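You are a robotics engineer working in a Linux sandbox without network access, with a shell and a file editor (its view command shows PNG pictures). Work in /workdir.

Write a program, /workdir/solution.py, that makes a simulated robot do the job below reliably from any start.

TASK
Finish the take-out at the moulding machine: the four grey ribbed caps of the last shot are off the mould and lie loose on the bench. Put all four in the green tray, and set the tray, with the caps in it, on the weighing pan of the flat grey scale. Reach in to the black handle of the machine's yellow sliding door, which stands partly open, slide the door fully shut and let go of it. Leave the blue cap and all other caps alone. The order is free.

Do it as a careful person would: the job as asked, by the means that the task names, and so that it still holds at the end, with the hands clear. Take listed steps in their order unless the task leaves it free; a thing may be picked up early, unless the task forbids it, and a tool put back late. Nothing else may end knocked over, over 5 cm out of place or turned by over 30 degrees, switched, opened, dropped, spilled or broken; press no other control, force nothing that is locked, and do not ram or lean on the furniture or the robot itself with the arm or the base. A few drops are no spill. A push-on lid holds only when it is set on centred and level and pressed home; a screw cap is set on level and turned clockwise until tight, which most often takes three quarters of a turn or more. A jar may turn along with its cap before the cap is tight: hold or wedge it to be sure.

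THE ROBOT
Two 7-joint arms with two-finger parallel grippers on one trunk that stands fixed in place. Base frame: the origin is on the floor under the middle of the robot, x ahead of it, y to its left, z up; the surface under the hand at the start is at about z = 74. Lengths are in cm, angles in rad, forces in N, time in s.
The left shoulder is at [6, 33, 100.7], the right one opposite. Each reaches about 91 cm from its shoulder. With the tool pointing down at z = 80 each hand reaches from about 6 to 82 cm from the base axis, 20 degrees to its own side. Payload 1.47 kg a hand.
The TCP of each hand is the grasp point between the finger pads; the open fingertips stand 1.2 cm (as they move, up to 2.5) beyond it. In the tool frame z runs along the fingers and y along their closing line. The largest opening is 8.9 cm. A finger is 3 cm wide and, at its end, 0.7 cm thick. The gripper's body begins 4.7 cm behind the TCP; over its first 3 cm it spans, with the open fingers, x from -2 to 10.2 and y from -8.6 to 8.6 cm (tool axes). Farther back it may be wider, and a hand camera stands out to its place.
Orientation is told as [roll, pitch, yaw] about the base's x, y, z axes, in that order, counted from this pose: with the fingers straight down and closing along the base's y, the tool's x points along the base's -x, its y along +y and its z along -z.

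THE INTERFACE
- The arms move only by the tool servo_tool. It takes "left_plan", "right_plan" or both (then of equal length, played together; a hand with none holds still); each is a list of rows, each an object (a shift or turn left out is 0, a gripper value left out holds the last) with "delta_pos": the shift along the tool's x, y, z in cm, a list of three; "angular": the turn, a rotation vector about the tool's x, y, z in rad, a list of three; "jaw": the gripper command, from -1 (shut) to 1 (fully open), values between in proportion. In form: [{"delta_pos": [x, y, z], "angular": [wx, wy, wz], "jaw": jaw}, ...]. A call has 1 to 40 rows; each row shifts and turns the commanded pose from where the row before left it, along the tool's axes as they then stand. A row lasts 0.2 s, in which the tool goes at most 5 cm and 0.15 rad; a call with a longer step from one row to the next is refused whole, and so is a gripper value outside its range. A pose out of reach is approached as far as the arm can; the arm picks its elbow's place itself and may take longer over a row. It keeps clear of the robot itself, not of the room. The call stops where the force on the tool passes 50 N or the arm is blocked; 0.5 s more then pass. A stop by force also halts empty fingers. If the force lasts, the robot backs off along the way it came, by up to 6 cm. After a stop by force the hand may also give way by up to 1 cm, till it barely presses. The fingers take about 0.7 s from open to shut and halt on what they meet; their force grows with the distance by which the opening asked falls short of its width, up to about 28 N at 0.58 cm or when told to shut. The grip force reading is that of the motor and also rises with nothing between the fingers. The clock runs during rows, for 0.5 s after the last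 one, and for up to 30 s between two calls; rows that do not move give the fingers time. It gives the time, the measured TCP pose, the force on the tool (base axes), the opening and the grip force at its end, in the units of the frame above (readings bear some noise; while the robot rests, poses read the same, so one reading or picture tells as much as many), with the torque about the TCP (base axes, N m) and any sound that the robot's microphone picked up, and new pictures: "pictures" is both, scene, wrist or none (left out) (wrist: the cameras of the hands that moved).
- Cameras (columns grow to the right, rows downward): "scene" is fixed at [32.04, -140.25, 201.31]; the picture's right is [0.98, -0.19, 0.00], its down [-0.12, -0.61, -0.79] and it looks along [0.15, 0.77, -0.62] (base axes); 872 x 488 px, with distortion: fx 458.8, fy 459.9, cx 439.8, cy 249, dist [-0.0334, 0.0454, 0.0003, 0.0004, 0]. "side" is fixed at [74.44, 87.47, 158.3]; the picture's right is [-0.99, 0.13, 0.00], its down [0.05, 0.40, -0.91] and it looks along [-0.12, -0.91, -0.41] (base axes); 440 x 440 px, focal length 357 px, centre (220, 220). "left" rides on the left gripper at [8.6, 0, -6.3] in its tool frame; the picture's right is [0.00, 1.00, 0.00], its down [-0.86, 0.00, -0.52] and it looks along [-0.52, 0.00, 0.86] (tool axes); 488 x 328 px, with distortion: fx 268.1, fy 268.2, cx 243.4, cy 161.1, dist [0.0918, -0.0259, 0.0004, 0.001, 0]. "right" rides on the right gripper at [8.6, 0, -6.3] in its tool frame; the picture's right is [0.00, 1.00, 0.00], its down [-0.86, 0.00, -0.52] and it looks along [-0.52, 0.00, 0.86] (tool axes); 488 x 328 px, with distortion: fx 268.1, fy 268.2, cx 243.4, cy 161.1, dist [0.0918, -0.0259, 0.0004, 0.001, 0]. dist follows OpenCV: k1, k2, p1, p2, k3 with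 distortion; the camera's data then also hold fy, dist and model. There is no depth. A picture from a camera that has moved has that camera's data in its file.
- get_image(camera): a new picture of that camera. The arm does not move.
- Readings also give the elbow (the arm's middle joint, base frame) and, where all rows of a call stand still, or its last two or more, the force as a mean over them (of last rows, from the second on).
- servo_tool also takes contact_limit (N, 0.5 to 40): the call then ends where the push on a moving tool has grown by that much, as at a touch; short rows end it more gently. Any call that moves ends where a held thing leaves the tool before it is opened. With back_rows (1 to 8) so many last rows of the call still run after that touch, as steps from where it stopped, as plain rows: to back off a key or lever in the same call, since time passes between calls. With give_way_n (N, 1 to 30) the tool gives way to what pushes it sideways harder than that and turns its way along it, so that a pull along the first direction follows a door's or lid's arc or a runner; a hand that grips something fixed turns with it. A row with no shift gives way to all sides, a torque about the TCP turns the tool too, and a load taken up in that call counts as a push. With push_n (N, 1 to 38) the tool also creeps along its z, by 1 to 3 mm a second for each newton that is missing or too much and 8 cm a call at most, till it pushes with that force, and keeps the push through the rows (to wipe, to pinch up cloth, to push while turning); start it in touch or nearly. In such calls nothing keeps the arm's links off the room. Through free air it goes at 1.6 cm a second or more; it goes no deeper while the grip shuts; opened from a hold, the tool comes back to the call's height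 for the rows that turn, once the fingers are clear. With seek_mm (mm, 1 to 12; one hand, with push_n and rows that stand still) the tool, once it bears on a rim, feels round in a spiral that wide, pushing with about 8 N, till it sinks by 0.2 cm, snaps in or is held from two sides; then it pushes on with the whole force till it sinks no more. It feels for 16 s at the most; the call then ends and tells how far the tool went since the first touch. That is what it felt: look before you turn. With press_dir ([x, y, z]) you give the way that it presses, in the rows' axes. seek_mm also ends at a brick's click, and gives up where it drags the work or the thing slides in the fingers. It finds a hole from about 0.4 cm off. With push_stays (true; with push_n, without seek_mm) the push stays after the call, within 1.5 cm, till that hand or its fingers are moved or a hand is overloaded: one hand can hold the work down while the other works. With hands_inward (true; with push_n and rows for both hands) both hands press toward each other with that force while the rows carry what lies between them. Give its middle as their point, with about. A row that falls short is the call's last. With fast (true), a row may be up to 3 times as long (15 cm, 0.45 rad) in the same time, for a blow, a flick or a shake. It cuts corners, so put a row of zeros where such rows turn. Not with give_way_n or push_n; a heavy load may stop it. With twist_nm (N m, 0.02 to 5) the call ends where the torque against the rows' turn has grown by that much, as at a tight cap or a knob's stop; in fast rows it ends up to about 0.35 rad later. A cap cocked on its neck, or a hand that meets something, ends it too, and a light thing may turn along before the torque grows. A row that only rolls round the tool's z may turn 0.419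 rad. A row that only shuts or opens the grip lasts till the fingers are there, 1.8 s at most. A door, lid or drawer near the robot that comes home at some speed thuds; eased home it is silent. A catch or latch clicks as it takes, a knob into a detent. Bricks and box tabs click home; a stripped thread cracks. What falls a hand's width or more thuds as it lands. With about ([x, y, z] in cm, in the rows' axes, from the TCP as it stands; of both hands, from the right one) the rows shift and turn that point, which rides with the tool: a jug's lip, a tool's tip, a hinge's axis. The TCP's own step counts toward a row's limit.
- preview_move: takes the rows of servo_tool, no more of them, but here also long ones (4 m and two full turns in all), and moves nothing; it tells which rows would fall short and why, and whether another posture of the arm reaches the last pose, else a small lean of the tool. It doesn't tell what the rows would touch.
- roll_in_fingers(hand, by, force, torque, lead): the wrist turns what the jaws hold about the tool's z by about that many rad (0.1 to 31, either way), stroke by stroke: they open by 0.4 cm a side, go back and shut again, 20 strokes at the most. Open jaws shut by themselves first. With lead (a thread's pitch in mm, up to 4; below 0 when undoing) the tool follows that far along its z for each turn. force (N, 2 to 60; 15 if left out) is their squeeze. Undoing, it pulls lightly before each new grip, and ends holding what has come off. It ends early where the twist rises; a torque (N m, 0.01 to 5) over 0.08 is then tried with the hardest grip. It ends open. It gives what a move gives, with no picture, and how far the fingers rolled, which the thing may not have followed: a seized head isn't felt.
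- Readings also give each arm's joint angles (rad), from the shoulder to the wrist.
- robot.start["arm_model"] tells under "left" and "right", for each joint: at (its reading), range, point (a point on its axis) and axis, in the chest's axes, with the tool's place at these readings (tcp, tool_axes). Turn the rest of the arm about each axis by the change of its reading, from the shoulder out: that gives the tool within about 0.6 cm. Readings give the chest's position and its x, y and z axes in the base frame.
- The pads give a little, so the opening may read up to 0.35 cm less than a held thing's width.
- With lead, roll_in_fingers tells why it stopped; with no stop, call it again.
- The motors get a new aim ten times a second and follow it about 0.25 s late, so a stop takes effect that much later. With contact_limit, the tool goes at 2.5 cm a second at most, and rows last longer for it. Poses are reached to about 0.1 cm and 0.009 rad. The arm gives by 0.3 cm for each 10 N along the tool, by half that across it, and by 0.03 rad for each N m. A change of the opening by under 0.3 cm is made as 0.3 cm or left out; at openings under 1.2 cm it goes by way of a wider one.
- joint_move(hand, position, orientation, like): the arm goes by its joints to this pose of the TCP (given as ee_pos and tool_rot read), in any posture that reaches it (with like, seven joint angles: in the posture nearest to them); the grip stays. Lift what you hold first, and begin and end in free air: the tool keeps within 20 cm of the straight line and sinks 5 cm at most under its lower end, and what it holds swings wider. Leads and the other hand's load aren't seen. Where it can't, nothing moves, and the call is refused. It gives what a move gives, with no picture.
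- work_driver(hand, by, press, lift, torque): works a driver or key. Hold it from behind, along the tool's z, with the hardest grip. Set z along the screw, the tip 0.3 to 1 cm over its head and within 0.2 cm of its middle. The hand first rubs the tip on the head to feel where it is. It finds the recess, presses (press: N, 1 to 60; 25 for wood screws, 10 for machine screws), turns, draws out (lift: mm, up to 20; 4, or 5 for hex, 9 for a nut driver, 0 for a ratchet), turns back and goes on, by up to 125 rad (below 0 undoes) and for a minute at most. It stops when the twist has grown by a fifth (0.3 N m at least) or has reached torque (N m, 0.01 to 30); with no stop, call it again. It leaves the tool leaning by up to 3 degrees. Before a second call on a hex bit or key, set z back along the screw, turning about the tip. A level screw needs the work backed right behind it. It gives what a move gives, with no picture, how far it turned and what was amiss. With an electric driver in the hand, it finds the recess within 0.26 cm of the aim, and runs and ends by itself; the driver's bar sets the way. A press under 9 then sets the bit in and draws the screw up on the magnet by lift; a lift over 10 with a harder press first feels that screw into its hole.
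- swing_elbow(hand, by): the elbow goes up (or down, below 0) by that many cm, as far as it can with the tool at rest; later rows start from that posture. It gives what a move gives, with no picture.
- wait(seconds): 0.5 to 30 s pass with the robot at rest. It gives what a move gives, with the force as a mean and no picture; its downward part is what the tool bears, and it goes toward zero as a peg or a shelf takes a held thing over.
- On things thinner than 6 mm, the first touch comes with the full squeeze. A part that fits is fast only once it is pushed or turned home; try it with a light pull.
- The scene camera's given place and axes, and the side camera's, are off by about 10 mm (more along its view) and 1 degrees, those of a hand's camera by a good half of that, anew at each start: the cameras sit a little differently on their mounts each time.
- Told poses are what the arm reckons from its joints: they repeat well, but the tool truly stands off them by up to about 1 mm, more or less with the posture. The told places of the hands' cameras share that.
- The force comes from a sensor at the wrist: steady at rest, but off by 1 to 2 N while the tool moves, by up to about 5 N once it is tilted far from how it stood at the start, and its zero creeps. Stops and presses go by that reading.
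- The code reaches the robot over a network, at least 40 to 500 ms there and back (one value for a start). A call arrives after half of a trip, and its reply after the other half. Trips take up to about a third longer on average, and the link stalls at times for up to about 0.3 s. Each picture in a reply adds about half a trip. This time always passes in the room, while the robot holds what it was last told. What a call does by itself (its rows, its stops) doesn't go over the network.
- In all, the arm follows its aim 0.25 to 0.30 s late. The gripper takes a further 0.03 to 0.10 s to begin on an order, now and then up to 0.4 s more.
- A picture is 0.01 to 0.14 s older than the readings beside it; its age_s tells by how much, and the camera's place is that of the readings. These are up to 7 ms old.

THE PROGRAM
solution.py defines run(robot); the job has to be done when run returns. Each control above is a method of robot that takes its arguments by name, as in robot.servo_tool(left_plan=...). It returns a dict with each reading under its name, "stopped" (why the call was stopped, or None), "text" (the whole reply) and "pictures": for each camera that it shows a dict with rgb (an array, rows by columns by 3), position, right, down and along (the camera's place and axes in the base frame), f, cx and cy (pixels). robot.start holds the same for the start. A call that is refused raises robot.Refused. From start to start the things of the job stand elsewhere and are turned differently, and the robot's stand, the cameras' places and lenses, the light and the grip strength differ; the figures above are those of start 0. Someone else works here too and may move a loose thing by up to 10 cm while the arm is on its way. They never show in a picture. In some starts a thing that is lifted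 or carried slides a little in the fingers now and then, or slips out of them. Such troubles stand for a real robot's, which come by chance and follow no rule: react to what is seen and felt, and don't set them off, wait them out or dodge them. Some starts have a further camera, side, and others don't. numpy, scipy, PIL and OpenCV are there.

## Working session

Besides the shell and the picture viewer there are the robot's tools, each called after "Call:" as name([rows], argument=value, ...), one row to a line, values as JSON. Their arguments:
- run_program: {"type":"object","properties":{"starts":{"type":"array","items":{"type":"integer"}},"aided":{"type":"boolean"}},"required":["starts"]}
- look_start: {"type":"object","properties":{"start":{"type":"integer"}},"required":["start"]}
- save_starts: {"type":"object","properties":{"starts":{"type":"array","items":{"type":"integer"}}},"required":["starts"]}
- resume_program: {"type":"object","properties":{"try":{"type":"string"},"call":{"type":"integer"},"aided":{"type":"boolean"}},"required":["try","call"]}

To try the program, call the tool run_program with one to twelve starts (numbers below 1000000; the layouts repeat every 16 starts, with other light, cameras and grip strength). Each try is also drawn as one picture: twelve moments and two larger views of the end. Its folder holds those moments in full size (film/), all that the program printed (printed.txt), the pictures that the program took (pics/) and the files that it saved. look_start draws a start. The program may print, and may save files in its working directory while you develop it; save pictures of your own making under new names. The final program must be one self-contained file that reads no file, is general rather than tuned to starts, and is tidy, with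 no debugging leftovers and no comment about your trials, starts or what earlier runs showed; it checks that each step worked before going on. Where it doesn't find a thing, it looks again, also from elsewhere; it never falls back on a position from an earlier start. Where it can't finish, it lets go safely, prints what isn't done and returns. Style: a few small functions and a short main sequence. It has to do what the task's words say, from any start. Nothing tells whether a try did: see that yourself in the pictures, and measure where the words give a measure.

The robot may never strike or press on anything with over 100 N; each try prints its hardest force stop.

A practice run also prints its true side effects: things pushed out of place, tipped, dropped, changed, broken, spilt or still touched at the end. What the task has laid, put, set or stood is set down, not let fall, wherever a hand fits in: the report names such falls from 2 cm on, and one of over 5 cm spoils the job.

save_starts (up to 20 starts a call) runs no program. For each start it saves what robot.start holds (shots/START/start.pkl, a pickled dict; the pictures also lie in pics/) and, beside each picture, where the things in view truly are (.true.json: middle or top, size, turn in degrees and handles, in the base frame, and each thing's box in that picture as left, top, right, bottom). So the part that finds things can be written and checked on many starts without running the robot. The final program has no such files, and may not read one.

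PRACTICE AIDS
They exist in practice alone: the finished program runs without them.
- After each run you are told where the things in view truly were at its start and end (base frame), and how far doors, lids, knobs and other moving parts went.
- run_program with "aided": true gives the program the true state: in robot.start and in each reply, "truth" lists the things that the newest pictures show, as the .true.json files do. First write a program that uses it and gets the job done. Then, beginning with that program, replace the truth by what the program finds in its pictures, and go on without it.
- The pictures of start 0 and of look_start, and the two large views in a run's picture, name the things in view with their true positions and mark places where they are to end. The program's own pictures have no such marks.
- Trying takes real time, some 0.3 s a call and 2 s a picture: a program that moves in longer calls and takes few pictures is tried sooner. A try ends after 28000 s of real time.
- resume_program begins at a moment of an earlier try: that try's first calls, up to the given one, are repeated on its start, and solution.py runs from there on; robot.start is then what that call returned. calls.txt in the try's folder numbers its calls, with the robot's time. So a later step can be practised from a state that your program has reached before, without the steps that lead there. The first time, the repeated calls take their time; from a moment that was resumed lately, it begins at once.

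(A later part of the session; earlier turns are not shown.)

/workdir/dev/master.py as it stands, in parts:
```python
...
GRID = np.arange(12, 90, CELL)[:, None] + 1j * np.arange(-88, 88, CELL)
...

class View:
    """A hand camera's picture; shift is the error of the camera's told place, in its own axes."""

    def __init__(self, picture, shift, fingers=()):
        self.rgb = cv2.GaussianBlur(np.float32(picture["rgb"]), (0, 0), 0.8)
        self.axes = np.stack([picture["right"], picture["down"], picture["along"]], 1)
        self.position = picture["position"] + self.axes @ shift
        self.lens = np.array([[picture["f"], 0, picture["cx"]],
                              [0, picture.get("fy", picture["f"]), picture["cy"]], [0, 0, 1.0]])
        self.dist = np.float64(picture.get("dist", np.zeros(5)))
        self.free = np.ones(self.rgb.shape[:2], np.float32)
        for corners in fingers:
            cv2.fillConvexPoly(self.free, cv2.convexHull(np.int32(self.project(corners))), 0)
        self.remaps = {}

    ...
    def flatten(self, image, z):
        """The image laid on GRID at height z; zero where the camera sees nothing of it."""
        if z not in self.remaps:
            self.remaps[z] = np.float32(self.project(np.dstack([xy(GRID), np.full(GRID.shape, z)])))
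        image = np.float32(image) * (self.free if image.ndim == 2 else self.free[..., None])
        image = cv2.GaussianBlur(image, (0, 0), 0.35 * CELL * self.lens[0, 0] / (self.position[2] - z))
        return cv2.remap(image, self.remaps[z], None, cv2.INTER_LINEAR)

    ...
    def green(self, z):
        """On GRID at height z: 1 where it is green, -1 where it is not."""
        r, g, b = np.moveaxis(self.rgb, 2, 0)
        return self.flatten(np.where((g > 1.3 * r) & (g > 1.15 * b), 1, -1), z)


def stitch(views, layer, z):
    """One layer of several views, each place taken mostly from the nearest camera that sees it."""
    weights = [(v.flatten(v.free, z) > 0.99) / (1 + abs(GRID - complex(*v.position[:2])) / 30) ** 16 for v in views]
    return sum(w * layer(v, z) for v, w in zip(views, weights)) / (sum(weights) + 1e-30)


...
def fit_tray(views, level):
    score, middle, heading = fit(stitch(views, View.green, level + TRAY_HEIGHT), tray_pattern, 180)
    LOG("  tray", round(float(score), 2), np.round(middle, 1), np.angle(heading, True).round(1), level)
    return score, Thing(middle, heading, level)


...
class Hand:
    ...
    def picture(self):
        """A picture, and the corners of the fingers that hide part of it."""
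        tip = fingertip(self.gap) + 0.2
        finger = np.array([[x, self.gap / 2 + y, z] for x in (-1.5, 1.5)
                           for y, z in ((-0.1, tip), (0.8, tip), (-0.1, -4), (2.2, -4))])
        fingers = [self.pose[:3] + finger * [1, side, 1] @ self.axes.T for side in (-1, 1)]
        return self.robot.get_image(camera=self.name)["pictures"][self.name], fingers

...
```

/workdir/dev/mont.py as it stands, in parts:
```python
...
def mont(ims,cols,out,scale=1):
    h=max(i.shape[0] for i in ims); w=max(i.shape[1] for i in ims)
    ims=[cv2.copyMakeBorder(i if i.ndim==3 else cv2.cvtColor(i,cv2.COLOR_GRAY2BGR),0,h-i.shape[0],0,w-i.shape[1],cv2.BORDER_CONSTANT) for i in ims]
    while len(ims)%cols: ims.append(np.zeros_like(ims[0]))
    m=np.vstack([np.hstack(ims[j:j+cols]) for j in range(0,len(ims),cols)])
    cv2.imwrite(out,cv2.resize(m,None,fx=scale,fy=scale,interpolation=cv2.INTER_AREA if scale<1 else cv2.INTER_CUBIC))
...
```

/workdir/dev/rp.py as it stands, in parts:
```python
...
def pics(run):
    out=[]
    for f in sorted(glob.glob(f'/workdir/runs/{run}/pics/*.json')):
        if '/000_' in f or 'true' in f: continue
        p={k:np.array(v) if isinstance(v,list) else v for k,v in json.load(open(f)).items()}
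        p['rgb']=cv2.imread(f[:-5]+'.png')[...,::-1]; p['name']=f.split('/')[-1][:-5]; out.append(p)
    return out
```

```bash
cd /workdir && sed -n 380,760p dev/master.py
```

```text
    def look_round_fingers(self):
        """Views with shut and with open jaws; the fingertips in them tell where the camera truly is."""
        shots = []
        for gap in (0, OPEN):
            self.jaws(gap)
            shots.append(self.picture())
        shut, opened = (View(picture, np.zeros(3)) for picture, _ in shots)
        tips = find_fingertips(opened, shut)
        if tips and abs(tips[0][1] - tips[1][1]) < 15:
            shift = meet(self.pose[:3] + OPEN_TIPS @ self.axes.T, opened.rays(tips)) - opened.position
            if np.linalg.norm(shift) < 3:
                self.camera_shifts.append(shift @ opened.axes)
        return [self.view(*shot) for shot in shots]

    def look_down_on(self, place, height):
        self.set_out()
        self.swing(overlook(place, height))
        self.jaws(OPEN)
        return self.look()


def overlook(place, height):
    """The pose that holds the hand camera this high over a place, looking straight down."""
    camera = np.array([place.real, place.imag, BENCH + height])
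    return np.array([*(camera - tool_axes(PI, LOOK_DOWN) @ [8.6, 0, -6.3]), PI, LOOK_DOWN])


def hold_pose(place, level, gap, yaw, lean):
    """The pose in which the pads are at a place, with the fingertips just above the level."""
    place = place + 1.1 * np.sin(lean) * np.exp(1j * yaw)
    z = level + 0.45 + fingertip(gap) * np.cos(lean) + 1.5 * abs(np.sin(lean))
    return np.array([place.real, place.imag, z, yaw, lean])


def crowding(obstacles, place, yaw, inner, outer):
    """A cost for obstacles near the fingers, which sweep from inner to outer on both sides of a place."""
    sweep = np.array([[-1.5], [0], [1.5]]) + 1j * np.outer([-1, 1], np.linspace(inner, outer, 3)).ravel()
    return 2 * max(0, 2 - obstacles.query(xy(place + sweep.ravel() * np.exp(1j * yaw)))[0].min()) ** 2


# ---------------------------------------------------------------- the bench

class Bench:
    """What is known of the tray, the scale, the caps and the clutter round them."""

    def __init__(self, hands):
        self.hands = hands
        self.tray = self.scale = None
        self.loose, self.in_tray, self.clutter = [], [], np.zeros(0)

    def hands_by_distance(self):
        return sorted(self.hands, key=lambda hand: abs((self.tray.middle + self.scale.middle) / 2 - hand.shoulder))

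    def level_at(self, place):
        return SCALE_TOP if within(self.scale, SCALE_SIZE, place, 0.5) else BENCH

    def note_tray(self, views):
        score, tray = max((fit_tray(views, level) for level in (BENCH, SCALE_TOP)), key=lambda result: result[0])
        if score < 0.35:
            raise Setback("the tray is not in sight")
        self.tray = tray._replace(level=self.level_at(tray.middle))

    def survey(self, attempt):
        """Looks over the whole bench, from somewhat different places at each attempt."""
        offset = 4 * np.exp(2.4j * attempt) if attempt else 0
        views = []
        for hand, y in product(self.hands, (48, 15)):
            hand.set_out()
            hand.swing(overlook(43 + 1j * y * hand.side + offset, 58))
            views += hand.look_round_fingers()
        self.scale = find_scale(views)
        self.note_tray(views)
        floor = (stitch(views, View.green, BENCH) > 0) & ~within(self.tray, TRAY_SIZE, GRID, -2)
        bench_ys = GRID[0, floor.mean(0) < 0.3].imag
        caps = [cap for cap in find_caps(views, BENCH, 0.22) if cap.real > 17 and cap.imag in bench_ys]
        self.loose = [cap for cap in caps if not within(self.tray, TRAY_SIZE, cap)]
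        marks = GRID[(abs(stitch(views, View.edges, BENCH + 1.5)) > 0.9) & ~within(self.tray, TRAY_SIZE, GRID, -2)]
        self.clutter = marks[np.all([abs(marks - cap) > 4.5 for cap in caps] + [marks.real > 19], 0)]
        LOG("survey", np.round(self.scale.middle, 1), np.round(self.loose, 1))

    def inspect_tray(self):
        """Looks down into the tray, following it if it is not where it was."""
        for _ in range(3):
            aim = self.tray.middle
            view = self.hands_by_distance()[0].look_down_on(aim - 3, 43)
            self.note_tray([view])
            if abs(self.tray.middle - aim) < 3:
                break
        caps = find_caps([view], self.tray.level + TRAY_FLOOR, 0.22)
        self.in_tray = [cap for cap in caps if within(self.tray, TRAY_SIZE, cap, 1)]
        LOG("  in tray", np.round((np.array(self.in_tray) - self.tray.middle) / self.tray.heading, 1))

    def inspect_scale(self):
        self.scale = find_scale([self.hands_by_distance()[0].look_down_on(self.scale.middle - 5, 38)])

    def obstacles(self, but=None):
        """A search tree of the outlines of everything on the bench but one thing."""
        outlines = [circle(CAP_RADIUS, cap)[0] for cap in self.loose + self.in_tray if cap is not but]
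        outlines += [thing.middle + thing.heading * rectangle(size)[0]
                     for thing, size in ((self.tray, TRAY_SIZE), (self.scale, SCALE_SIZE)) if thing is not but]
        return cKDTree(xy(np.hstack(outlines + [self.clutter])))

    def tray_is_on_pan(self):
        pan, key = (self.scale.middle + self.scale.heading * part for part in (PAN, TARE_KEY))
        return abs(self.tray.middle - pan) < 3.5 and not within(self.tray, TRAY_SIZE, key, -0.9)


# ---------------------------------------------------------------- the caps

def free_spots(bench):
    """Places for a cap in the tray with their costs; the best leave the long walls' middles free."""
    local = np.array([complex(u, v) for u, v in product(np.arange(-9.5, 10), np.arange(-5.5, 6))])
    spots = bench.tray.middle + bench.tray.heading * local
    costs = 0.5 * abs(abs(local.real) + 1j * abs(local.imag) - (7.5 + 4.5j))
    return [(cost, spot) for cost, spot in zip(costs, spots) if all(abs(spot - cap) > 7.3 for cap in bench.in_tray)]


def cap_holds(hand, obstacles, spots, level, lean, luck):
    """The ways to hold a cap at one of the spots as (cost, pose), the best first."""
    holds = []
    for (cost, spot), yaw in product(spots, np.arange(0.3, 6.1, 0.2)):
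        pose = hold_pose(spot, level, 2 * CAP_RADIUS, yaw, lean)
        cost += hand.strain(pose) + np.random.uniform(0, luck)
        if cost < np.inf:
            holds.append((cost + crowding(obstacles, spot, yaw, 3.4, 5.2), pose))
    return sorted(holds, key=lambda hold: hold[0])


def plan_cap(bench, cap, luck):
    """A hand, and the poses in which it takes the cap up and sets it down level."""
    obstacles, spots = bench.obstacles(but=cap), sorted(free_spots(bench), key=lambda spot: spot[0])
    plans = []
    for rank, hand in enumerate(bench.hands_by_distance()):
        for lean in (0, -0.25, 0.25, 0.45):
            picks = cap_holds(hand, obstacles, [(0, cap)], bench.level_at(cap), lean, luck)[:6:2]
            places = cap_holds(hand, obstacles, spots[:60] if picks else [], bench.tray.level + TRAY_FLOOR, lean, luck)
            plans += [(a + b + 2 * rank, hand, pick, place) for (a, pick), (b, place) in product(picks, places[:12:4])]
    for cost, hand, pick, place in sorted(plans, key=lambda plan: plan[0])[:25]:
        if hand.can_follow([raised(pick, 13), pick, *cap_way(pick, place), place, raised(place, 13)]):
            LOG("cap", np.round(cap, 1), hand.name, round(cost, 1), pick[3:].round(2), place.round(1))
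            return hand, pick, place
        LOG("  preview fails", hand.name, pick.round(1), place.round(1))
    raise Setback("no way was found to bring the cap to the tray")


def cap_way(pick, place):
    """The way between two holds, low but clear of the tray's wall."""
    z = place[2] - TRAY_FLOOR + TRAY_HEIGHT + 0.9
    return [raised(pose, z - pose[2]) for pose in (pick, place)]


def bring_cap(bench, cap, luck):
    hand, pick, place = plan_cap(bench, cap, luck)
    hand.set_out()
    hand.jaws(8.2)
    hand.move(raised(pick, 13), raised(pick, 6.5))
    seen = [place for place in find_caps([hand.look()], bench.level_at(cap), 0.18) if abs(place - cap) < 2.5]
    if not seen:
        raise Setback("the cap is not where it was seen")
    pick[:2] += xy(seen[0] - cap)
    hand.move(raised(pick, 6.5))
    if hand.lower(pick[2]) > 0.9:
        raise Setback("a finger met something beside the cap")
    hand.grip(2.2, 6.4)
    way = cap_way(pick, place)
    hand.carry(*way)
    if hand.lower(place[2] - 1) > 2.7:
        hand.carry(*way[::-1])
        raise Setback("the place in the tray is not free")
    hand.holding = False


def fill_tray(bench, attempt):
    """Brings the loose caps to the tray; later attempts also try the less clear ones, and other holds."""
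    for cap in bench.loose[:CAP_COUNT - len(bench.in_tray) + attempt]:
        if len(bench.in_tray) < CAP_COUNT:
            if try_step(bring_cap, bench, cap, 0.7 * attempt):
                bench.loose.remove(cap)
            bench.inspect_tray()


# ---------------------------------------------------------------- the tray

def tray_way(bench, grip, yaw, lean, turn):
    """The pose that holds the tray's wall at grip (in the tray's axes), and the way to the pan.

    The tray is squared up first and then goes straight sideways, so that it never hangs over the tare key.
    """
    tray, scale = bench.tray, bench.scale
    aside = np.clip(((tray.middle - scale.middle) / scale.heading).imag, -22, 22)
    squared, goal = (scale.middle + scale.heading * (TRAY_ON_PAN + 1j * y) for y in (aside, 0))
    stations = [(tray.middle + share * (squared - tray.middle), share * turn) for share in np.linspace(0, 1, 7)]
    way = [hold_pose(middle + grip * tray.heading * np.exp(1j * turned), BENCH + 4 + TRAY_FLOOR, 0, yaw + turned, lean)
           for middle, turned in stations + [(goal, turn)]]
    return raised(way[0], tray.level - BENCH - 4), way


def plan_tray(bench, luck):
    """A hand, and how it holds and turns the tray."""
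    tray, obstacles = bench.tray, bench.obstacles(but=bench.tray)
    plans = []
    for (rank, hand), along, wall, flip, end, lean in product(
            enumerate(bench.hands_by_distance()), (0, -2.5, 2.5), (-1, 1), (-1, 1), (-1j, 1j), (0, -0.25, 0.25)):
        grip, yaw = along + 1j * wall * (TRAY_SIZE[1] / 2 - 0.2), np.angle(flip * tray.heading) % (2 * PI)
        turn = np.angle(end * bench.scale.heading / tray.heading)
        pick, way = tray_way(bench, grip, yaw, lean, turn)
        cost = (hand.strain(pick) + hand.strain(way[-1]) + abs(turn) + abs(along) + rank + np.random.uniform(0, luck)
                + crowding(obstacles, tray.middle + grip * tray.heading, yaw, 0.8, 2.4))
        if cost < np.inf:
            plans.append((cost, hand, (grip, yaw, lean, turn), [raised(pick, 15), pick, *way, raised(way[-1], -3)]))
    for cost, hand, hold, path in sorted(plans, key=lambda plan: plan[0])[:25]:
        if hand.can_follow(path):
            LOG("tray", hand.name, round(cost, 1), np.round(hold, 2))
            return hand, hold
        LOG("  preview fails", hand.name, np.round(hold, 2))
    raise Setback("no way was found to bring the tray to the scale")


def weigh_tray(bench, luck):
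    hand, hold = plan_tray(bench, luck)
    pick, _ = tray_way(bench, *hold)
    hand.set_out()
    hand.jaws(3)
    hand.move(raised(pick, 15), raised(pick, 8))
    score, seen = fit_tray([hand.look()], bench.tray.level)
    if score < 0.15 or abs(seen.middle - bench.tray.middle) > 1.5 or abs((seen.heading / bench.tray.heading).imag) > 0.08:
        raise Setback("the tray is not where it was seen")
    pick, way = tray_way(bench, *hold)
    hand.move(raised(pick, 5))
    left = hand.lower(pick[2])
    if left > 2:
        raise Setback("a finger met something at the tray's wall")
    if left > 0.3:
        hand.move(raised(hand.pose, 0.4))
    hand.grip(0.1, 1.2)
    hand.carry(*way)


# ---------------------------------------------------------------- the door

def facing_door(x, y, z):
    return np.array([x, y, z, PI, PI / 2])


def sight_handle(hand, stands):
    """Looks at the door from one stand after the other, until the handle has been seen twice."""
    sightings = []
    for stand in stands:
        hand.swing(facing_door(*stand))
        view = hand.look()
        ray = handle_ray(view)
        if ray is not None:
            sightings.append((view.position, ray))
        if len(sightings) == 2:
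            return locate_handle(sightings)
    raise Setback("the door's handle is not in sight")


def slide_door(hand, handle):
    """Slides the door to the right, to its stop; gives where the handle ends and whether the catch clicked."""
    hold = facing_door(*handle)
    before = hold - [12, 0, 0, 0, 0]
    if not hand.can_follow([before, hold, hold - [0, 22, 0, 0, 0]]):
        raise Setback("the handle is out of reach")
    hand.move(before)
    try:
        hand.move(hold, step=0.5, contact_limit=10)
        hand.grip(2.5, 5)
        reply = hand.play(hand.rows([hand.pose - [0, 39, 0, 0, 0]], 1.0, 0.12), contact_limit=25)
        LOG("door", reply["stopped"], "click" in reply["text"])
        return hand.pose[1], "click" in reply["text"]
    finally:
        hand.holding = False
        hand.jaws(OPEN)
        hand.play(hand.rows([hand.pose - [12, 0, 0, 0, 0]], 0.5, 0.12), contact_limit=20)


def shut_door(hand, attempt):
    hand.park()
    hand.look_round_fingers()
    hand.set_out()
    x, y, _ = sight_handle(hand, [(50, hand.side * y - 3 * attempt, 135) for y in (34, 18, 2)])
    handle = sight_handle(hand, [(x - 22, y + aside, 129) for aside in (6, -6, 1)])
    LOG("handle", handle.round(1))
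    stop, clicked = slide_door(hand, handle)
    after = sight_handle(hand, [(x - 22, stop + aside, 129) for aside in (-6, 6, 1)])
    LOG("after", after.round(1))
    if abs(after[1] - stop) > 2 or not (clicked or abs(after[1] - handle[1]) < 1):
        raise Setback("the door has not latched")


# ---------------------------------------------------------------- the job

def try_step(step, subject, *arguments):
    """Runs a step and tells whether it worked; either way it ends with the hands empty and clear."""
    try:
        step(subject, *arguments)
        return True
    except Setback as setback:
        print(f"{step.__name__}: {setback}")
        LOG(f"SETBACK {step.__name__}: {setback}")
        return False
    finally:
        for hand in getattr(subject, "hands", []):
            hand.let_go()


def clear_bench(bench, attempt, last):
    bench.survey(attempt)
    bench.inspect_tray()
    fill_tray(bench, attempt)
    if len(bench.in_tray) < CAP_COUNT and not last:
        raise Setback("not all caps are in the tray yet")
    if not bench.tray_is_on_pan():
        if bench.tray.level == BENCH:
            bench.inspect_scale()
            bench.inspect_tray()
        try_step(weigh_tray, bench, 0.7 * attempt)
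        bench.tray = bench.tray._replace(middle=bench.scale.middle + TRAY_ON_PAN * bench.scale.heading)
        bench.inspect_tray()
    if len(bench.in_tray) < CAP_COUNT or not bench.tray_is_on_pan():
        raise Setback("the tray is not yet on the pan with all caps")


def run(robot):
    left, right = hands = Hand(robot, "left", 1), Hand(robot, "right", -1)
    left.other, right.other = right, left
    bench = Bench(hands)
    door_done = any(try_step(shut_door, hand, attempt) for attempt in range(3) for hand in hands)
    bench_done = any(try_step(clear_bench, bench, attempt, attempt >= 5) for attempt in range(7))
    for hand in hands:
        hand.park()
    if not door_done:
        print("Not done: the door is not known to be shut.")
    if not bench_done:
        print("Not done: the tray with all four caps is not known to be on the pan.")
```

```bash
cd /workdir && cat dev/rp.py; cat dev/data.py; cat dev/mont.py; ls runs; ls runs/010* | head -50; cat dev/t10.py
```

```text
import json,glob,cv2,numpy as np,sys
sys.path.insert(0,'/workdir/dev')
from mont import mont
def pics(run):
    out=[]
    for f in sorted(glob.glob(f'/workdir/runs/{run}/pics/*.json')):
        if '/000_' in f or 'true' in f: continue
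        p={k:np.array(v) if isinstance(v,list) else v for k,v in json.load(open(f)).items()}
        p['rgb']=cv2.imread(f[:-5]+'.png')[...,::-1]; p['name']=f.split('/')[-1][:-5]; out.append(p)
    return out
import pickle,glob,numpy as np,cv2,sys
sys.path.insert(0,'/workdir/dev')
from mont import mont
def logs():
    out={}
    for f in sorted(glob.glob('/workdir/runs/00[78]*/log.pkl')):
        out[int(f.split('start')[1].split('/')[0])]=pickle.load(open(f,'rb'))
    return dict(sorted(out.items()))
def bgr(p): return np.ascontiguousarray(p['rgb'][...,::-1])
import cv2,numpy as np,glob,sys
def mont(ims,cols,out,scale=1):
    h=max(i.shape[0] for i in ims); w=max(i.shape[1] for i in ims)
    ims=[cv2.copyMakeBorder(i if i.ndim==3 else cv2.cvtColor(i,cv2.COLOR_GRAY2BGR),0,h-i.shape[0],0,w-i.shape[1],cv2.BORDER_CONSTANT) for i in ims]
    while len(ims)%cols: ims.append(np.zeros_like(ims[0]))
    m=np.vstack([np.hstack(ims[j:j+cols]) for j in range(0,len(ims),cols)])
    cv2.imwrite(out,cv2.resize(m,None,fx=scale,fy=scale,interpolation=cv2.INTER_AREA if scale<1 else cv2.INTER_CUBIC))
if __name__=='__main__':
    cols=int(sys.argv[1]); scale=float(sys.argv[2]); fs=sys.argv[3:]
    ims=[]
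    for f in fs:
        i=cv2.imread(f); cv2.putText(i,f.split('/')[-1][:-4],(3,14),0,.5,(0,255,255),1); ims.append(i)
    mont(ims,cols,'/workdir/dev/z1.png',scale)
003_start0
004_start0
005_start2
006_start18
006_start34
007_start1
008_start10
008_start11
008_start12
008_start14
008_start15
008_start16
008_start20
008_start24
008_start29
008_start3
008_start5
008_start7
009_start1
010_start0
010_start11
010_start12
010_start2
010_start20
010_start3
010_start5
010_start7
runs/010_start0:
calls.txt
film
film.png
log.txt
pics
printed.txt
solution.py

runs/010_start11:
calls.txt
film
film.png
log.txt
pics
printed.txt
solution.py

runs/010_start12:
calls.txt
film
film.png
log.txt
pics
printed.txt
solution.py

runs/010_start2:
calls.txt
film
film.png
log.txt
pics
printed.txt
solution.py

runs/010_start20:
calls.txt
film
film.png
log.txt
pics
printed.txt
solution.py

runs/010_start3:
calls.txt
film
film.png
log.txt
from rp import *; from master import *
ims=[]
for s in (0,2,3,5,7,11,12,20):
    P=[p for p in pics(f'010_start{s}') if abs(p['position'][2]-117)<.5]
    for p in (P[3],P[min(len(P)-1,6)]):
        v=View(p,np.zeros(3)); q,t=max((fit_tray([v],l) for l in (74.,75.8)),key=lambda r:r[0])
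        g=v.green(t.level+2.5); i,j=np.unravel_index(abs(GRID-t.middle).argmin(),GRID.shape); W=np.s_[max(0,i-90):i+91,max(0,j-90):j+91]
        ims+=[np.uint8(v.flatten(v.rgb,t.level+2.5)[W][...,::-1]),np.uint8((g[W]+1)*127)]
mont(ims,8,'z1.png',1.1)
```

```bash
cd /workdir/dev && cat > t11.py <<'EOF'
from rp import *; from master import *
import pickle
def wb(rgb):
    rgb=np.float32(rgb); hi,lo=rgb.max(-1),rgb.min(-1)
    m=(hi<1.45*lo)&(lo>40)&(hi<250)
    return np.median(rgb[m]/rgb[m].mean(-1,keepdims=True),0), m.mean()
for s in (0,2,3,5,7,11,12,20):
    P=pics(f'010_start{s}')
    for cam in ('left','right'):
        W=[(wb(p['rgb']),p['position'][2],abs(p['along'][2])>.3) for p in P if cam in p['name']]
        a=np.array([w[0][0] for w in W]); f=np.array([w[0][1] for w in W])
        if len(a): print(s,cam,len(a),np.median(a,0).round(2),a.min(0).round(2),a.max(0).round(2),f.min().round(2))
EOF
python3 t11.py; cd ..; grep -v "^      " runs/010_start5/log.txt | cut -c1-200
```

```text
0 left 13 [0.97 1.   1.03] [0.97 0.99 1.  ] [1.   1.   1.03] 0.37
0 right 34 [1.   0.99 1.01] [0.94 0.97 0.98] [1.03 1.   1.11] 0.27
2 left 33 [0.97 0.99 1.04] [0.97 0.98 1.01] [1.   0.99 1.05] 0.42
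2 right 86 [0.94 0.99 1.07] [0.88 0.96 1.01] [0.99 1.   1.17] 0.28
3 left 33 [0.98 1.   1.02] [0.97 1.   0.99] [1.01 1.   1.02] 0.41
3 right 79 [0.97 1.   1.03] [0.91 0.98 0.98] [1.02 1.01 1.12] 0.27
5 left 25 [0.98 1.   1.02] [0.91 0.97 1.  ] [1.01 1.   1.13] 0.23
5 right 4 [0.96 1.01 1.03] [0.96 1.01 1.03] [0.96 1.01 1.03] 0.4
7 left 13 [0.95 0.99 1.05] [0.95 0.99 1.02] [0.98 0.99 1.05] 0.39
7 right 32 [0.95 0.99 1.06] [0.89 0.95 1.02] [1.   0.99 1.17] 0.24
11 left 88 [0.89 0.99 1.11] [0.88 0.99 1.03] [0.97 1.   1.12] 0.16
11 right 32 [0.93 0.99 1.08] [0.92 0.99 1.08] [0.93 0.99 1.09] 0.36
12 left 33 [0.92 1.   1.08] [0.92 1.   1.05] [0.96 1.   1.08] 0.33
12 right 57 [0.92 1.   1.08] [0.89 0.98 1.02] [0.98 1.   1.13] 0.25
20 left 33 [0.95 1.01 1.04] [0.94 1.01 1.01] [0.98 1.01 1.04] 0.38
20 right 93 [0.96 1.01 1.03] [0.89 0.98 0.98] [1.   1.02 1.14] 0.21
handle [ 90.5  35.9 122.1]
door stopped in row 24 (left hand): the force on the tool changed by as much as was asked; the commanded pose now lies on the row's line, as far along as the tool got True
after [ 90.6  15.9 122.1]
  scale 0.7 (51+3j) 0.0
  tray 0.73 (51.2+28.6j) 84.5 74.0
  tray 0.78 (50.6+28.2j) 84.5 75.8
  caps 31.0+55.2j:0.79 27.0+29.0j:0.74 28.2+39.2j:0.66 35.2-1.4j:0.66
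survey (51+3j) [31. +55.2j 27. +29.j  28.2+39.2j 35.2 -1.4j]
  tray 0.85 (50.8+28.4j) 84.0 74.0
  tray 0.67 (51+28.6j) 84.0 75.8
  caps 28.8+38.6j:0.64 27.4+29.0j:0.60 35.4-0.4j:0.54
  in tray []
cap (31+55.2j) left 0.1 [3.9 0. ] [45.5 21.4 77.   2.5  0. ]
  caps 30.8+55.0j:0.58
  tray 0.84 (51+28.4j) 84.0 74.0
  tray 0.68 (50.6+28.4j) 84.0 75.8
  caps 45.6+22.0j:0.70 28.8+38.6j:0.61 27.4+29.0j:0.59 35.4-0.6j:0.50 69.4+31.8j:0.23
  in tray [-6.9+4.7j]
cap (27+29j) left 0.3 [2.9 0. ] [54.7 20.5 77.   2.5  0. ]
  caps 26.8+29.0j:0.51 28.2+38.4j:0.41
  tray 0.85 (51+28.4j) 84.0 74.0
  tray 0.68 (51+28.6j) 83.5 75.8
  caps 54.6+20.4j:0.77 45.6+22.0j:0.71 28.8+38.6j:0.64 35.4-0.6j:0.55
  in tray [-7.6-4.4j -6.9+4.7j]
cap (28.2+39.2j) left 0.2 [3.5 0. ] [56.3 35.4 77.   3.1  0. ]
  caps 28.2+38.8j:0.55
  tray 0.85 (50.8+28.4j) 84.0 74.0
  tray 0.67 (51+28.6j) 84.0 75.8
  caps 54.6+20.4j:0.76 56.2+35.6j:0.71 45.6+22.0j:0.70 35.4-0.4j:0.54 69.6+32.0j:0.22
  in tray [-7.6-4.6j  7.7-4.6j -6.9+4.5j]
cap (35.2-1.4j) left 0.3 [2.9 0. ] [47.1 36.3 77.   3.1  0. ]
  caps 35.0-1.2j:0.56
  tray 0.85 (51+28.4j) 84.0 74.0
  tray 0.68 (51+28.6j) 84.0 75.8
  caps 54.6+20.4j:0.78 47.4+36.0j:0.76 45.6+22.0j:0.72 56.2+35.2j:0.71 69.4+32.0j:0.23
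  in tray [-7.6-4.4j  7.2+4.4j -6.9+4.7j  7.3-4.5j]
  scale 0.82 (51+3j) -0.5
  tray 0.84 (51+28.4j) 84.0 74.0
  tray 0.68 (50.6+28.4j) 84.0 75.8
  caps 54.6+21.0j:0.74 47.4+36.0j:0.72 56.2+35.6j:0.70 45.8+22.0j:0.68 69.4+32.0j:0.23
  in tray [-7. -4.4j  7.2+4.4j  7.7-4.4j -6.9+4.5j]
tray left 0.9 [0.  +10.3j 1.47 +0.j  0.   +0.j  0.1  +0.j ]
  tray 0.32 (50.6+28.2j) 83.5 74.0
  tray 0.48 (58.2-2j) -1.0 74.0
  tray 0.9 (54.8+2.8j) 89.0 75.8
  caps 50.6+10.2j:0.71 59.4-4.6j:0.66 50.2-3.8j:0.65 59.4+10.0j:0.65 70.0+29.0j:0.46
  in tray [ 7.3+4.3j -7.3-4.7j -6.7+4.5j  7.3-4.5j]
```

```bash
cd /workdir/dev && python3 - <<'EOF'
import re
s=open('master.py').read()
s=s.replace('''        self.rgb = cv2.GaussianBlur(np.float32(picture["rgb"]), (0, 0), 0.8)
''','''        self.rgb = white_balanced(cv2.GaussianBlur(np.float32(picture["rgb"]), (0, 0), 0.8))
''')
s=s.replace('''class View:
''','''def white_balanced(rgb):
    pale = rgb[(rgb.max(-1) < np.minimum(1.45 * rgb.min(-1), 250)) & (rgb.min(-1) > 40)]
    return rgb / np.median(pale / pale.mean(-1, keepdims=True), 0) if len(pale) > 5000 else rgb


class View:
''')
s=s.replace("np.where((g > 1.3 * r) & (g > 1.15 * b), 1, -1)","np.where(g > 1.2 * np.maximum(r, b), 1, -1)")
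open('master.py','w').write(s)
EOF
cat > t12.py <<'EOF'
from rp import *; from master import *
ims=[]
for s in (0,2,3,5,7,11,12,20):
    P=[p for p in pics(f'010_start{s}') if abs(p['position'][2]-117)<.5]
    for p in (P[3],P[min(len(P)-1,6)]):
        v=View(p,np.zeros(3)); q,t=max((fit_tray([v],l) for l in (74.,75.8)),key=lambda r:r[0])
        g=v.green(t.level+2.5); i,j=np.unravel_index(abs(GRID-t.middle).argmin(),GRID.shape); W=np.s_[max(0,i-90):i+91,max(0,j-90):j+91]
        ims+=[np.uint8(np.clip(v.flatten(v.rgb,t.level+2.5)[W][...,::-1],0,255)),np.uint8((g[W]+1)*127)]
mont(ims,8,'z1.png',1.1)
EOF
python3 t12.py
```

```text
(no output)
```

View /workdir/dev/z1.png

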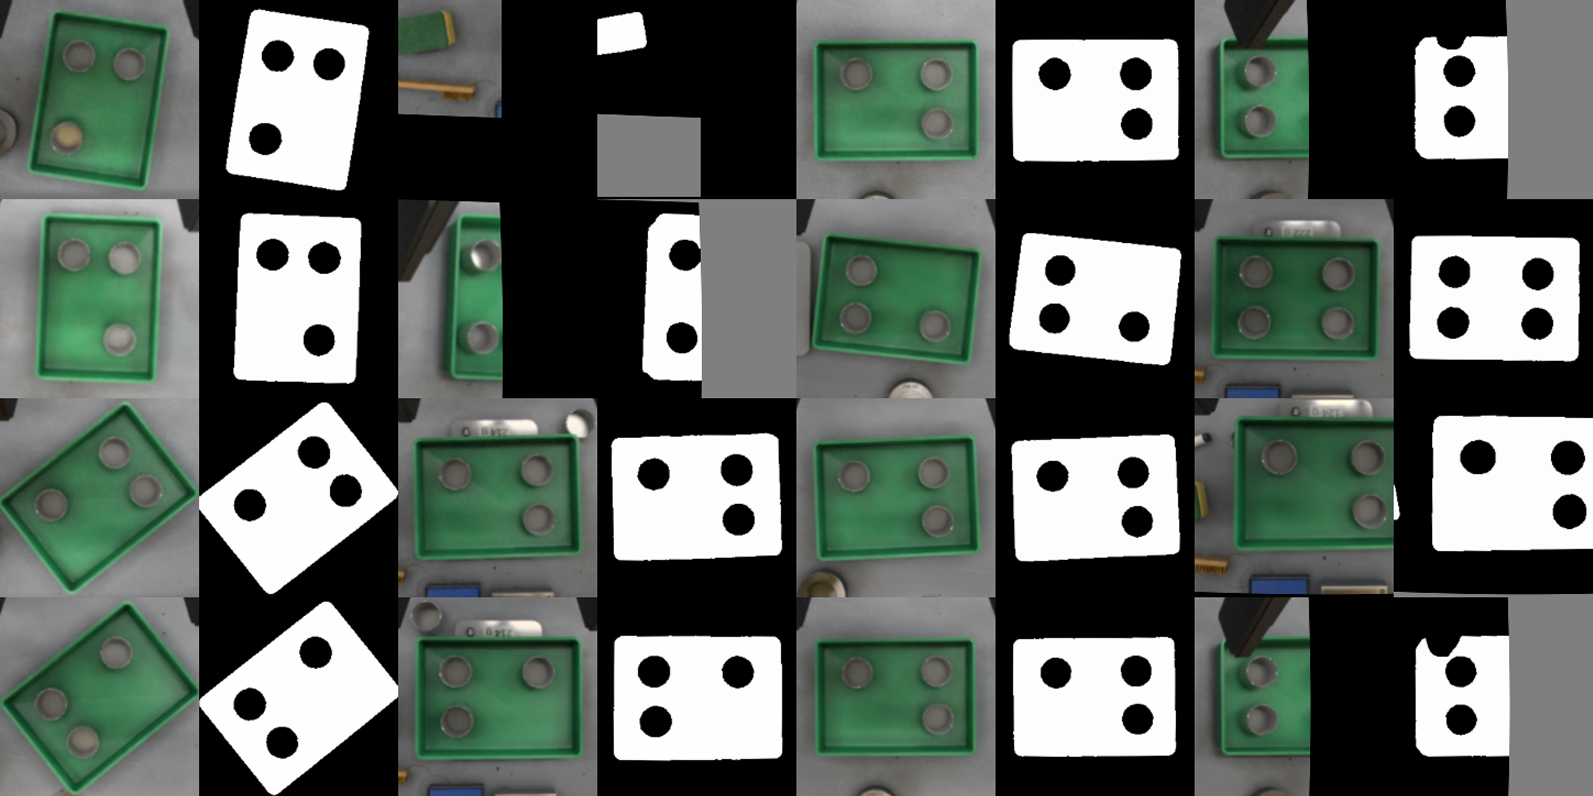

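```bash
cd /workdir/dev && cat > t13.py <<'EOF'
from rp import *; from master import *
import master
ims=[]
for s in (0,11,12,20):
    P=[p for p in pics(f'010_start{s}') if abs(p['position'][2]-132)<.7 and p['along'][2]<-.9]
    print(s,[(p['name'],p['position'].round(0)) for p in P[:12]])
    P=P[2:] if s not in (0,12,20) else P[4:]
    V=[View(p,np.zeros(3)) for p in P[:8]]
    im=np.dstack([stitch(V,lambda v,z:v.flatten(v.rgb[...,c],z),74.) for c in (2,1,0)])
    ims.append(np.uint8(np.clip(im,0,255)))
mont(ims,2,'z1.png',1)
EOF
python3 t13.py | cut -c1-600
```

```text
0 [('005_left', array([ 43.,  48., 132.])), ('007_left', array([ 43.,  48., 132.])), ('023_right', array([ 43., -48., 132.])), ('026_right', array([ 43., -48., 132.])), ('068_left', array([ 43.,  48., 132.])), ('071_left', array([ 43.,  48., 132.])), ('076_left', array([ 43.,  15., 132.])), ('078_left', array([ 43.,  15., 132.])), ('085_right', array([ 43., -48., 132.])), ('087_right', array([ 43., -48., 132.])), ('092_right', array([ 43., -15., 132.])), ('094_right', array([ 43., -15., 132.]))]
11 [('005_left', array([ 43.,  48., 132.])), ('007_left', array([ 43.,  48., 132.])), ('047_left', array([ 43.,  48., 132.])), ('049_left', array([ 43.,  48., 132.])), ('054_left', array([ 43.,  15., 132.])), ('056_left', array([ 43.,  15., 132.])), ('064_right', array([ 43., -48., 132.])), ('066_right', array([ 43., -48., 132.])), ('071_right', array([ 43., -15., 132.])), ('074_right', array([ 43., -15., 132.])), ('166_left', array([ 40.,  51., 132.])), ('168_left', array([ 40.,  51., 132.]))]
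12 [('005_left', array([ 43.,  48., 132.])), ('007_left', array([ 43.,  48., 132.])), ('024_right', array([ 43., -48., 132.])), ('026_right', array([ 43., -48., 132.])), ('068_left', array([ 43.,  48., 132.])), ('071_left', array([ 43.,  48., 132.])), ('075_left', array([ 43.,  15., 132.])), ('078_left', array([ 43.,  15., 132.])), ('085_right', array([ 43., -48., 132.])), ('087_right', array([ 43., -48., 132.])), ('092_right', array([ 43., -15., 132.])), ('095_right', array([ 43., -15., 132.]))]
20 [('005_left', array([ 43.,  48., 132.])), ('007_left', array([ 43.,  48., 132.])), ('022_right', array([ 43., -48., 132.])), ('025_right', array([ 43., -48., 132.])), ('066_left', array([ 43.,  48., 132.])), ('068_left', array([ 43.,  48., 132.])), ('073_left', array([ 43.,  15., 132.])), ('075_left', array([ 43.,  15., 132.])), ('082_right', array([ 43., -48., 132.])), ('085_right', array([ 43., -48., 132.])), ('089_right', array([ 43., -15., 132.])), ('092_right', array([ 43., -15., 132.]))]
```

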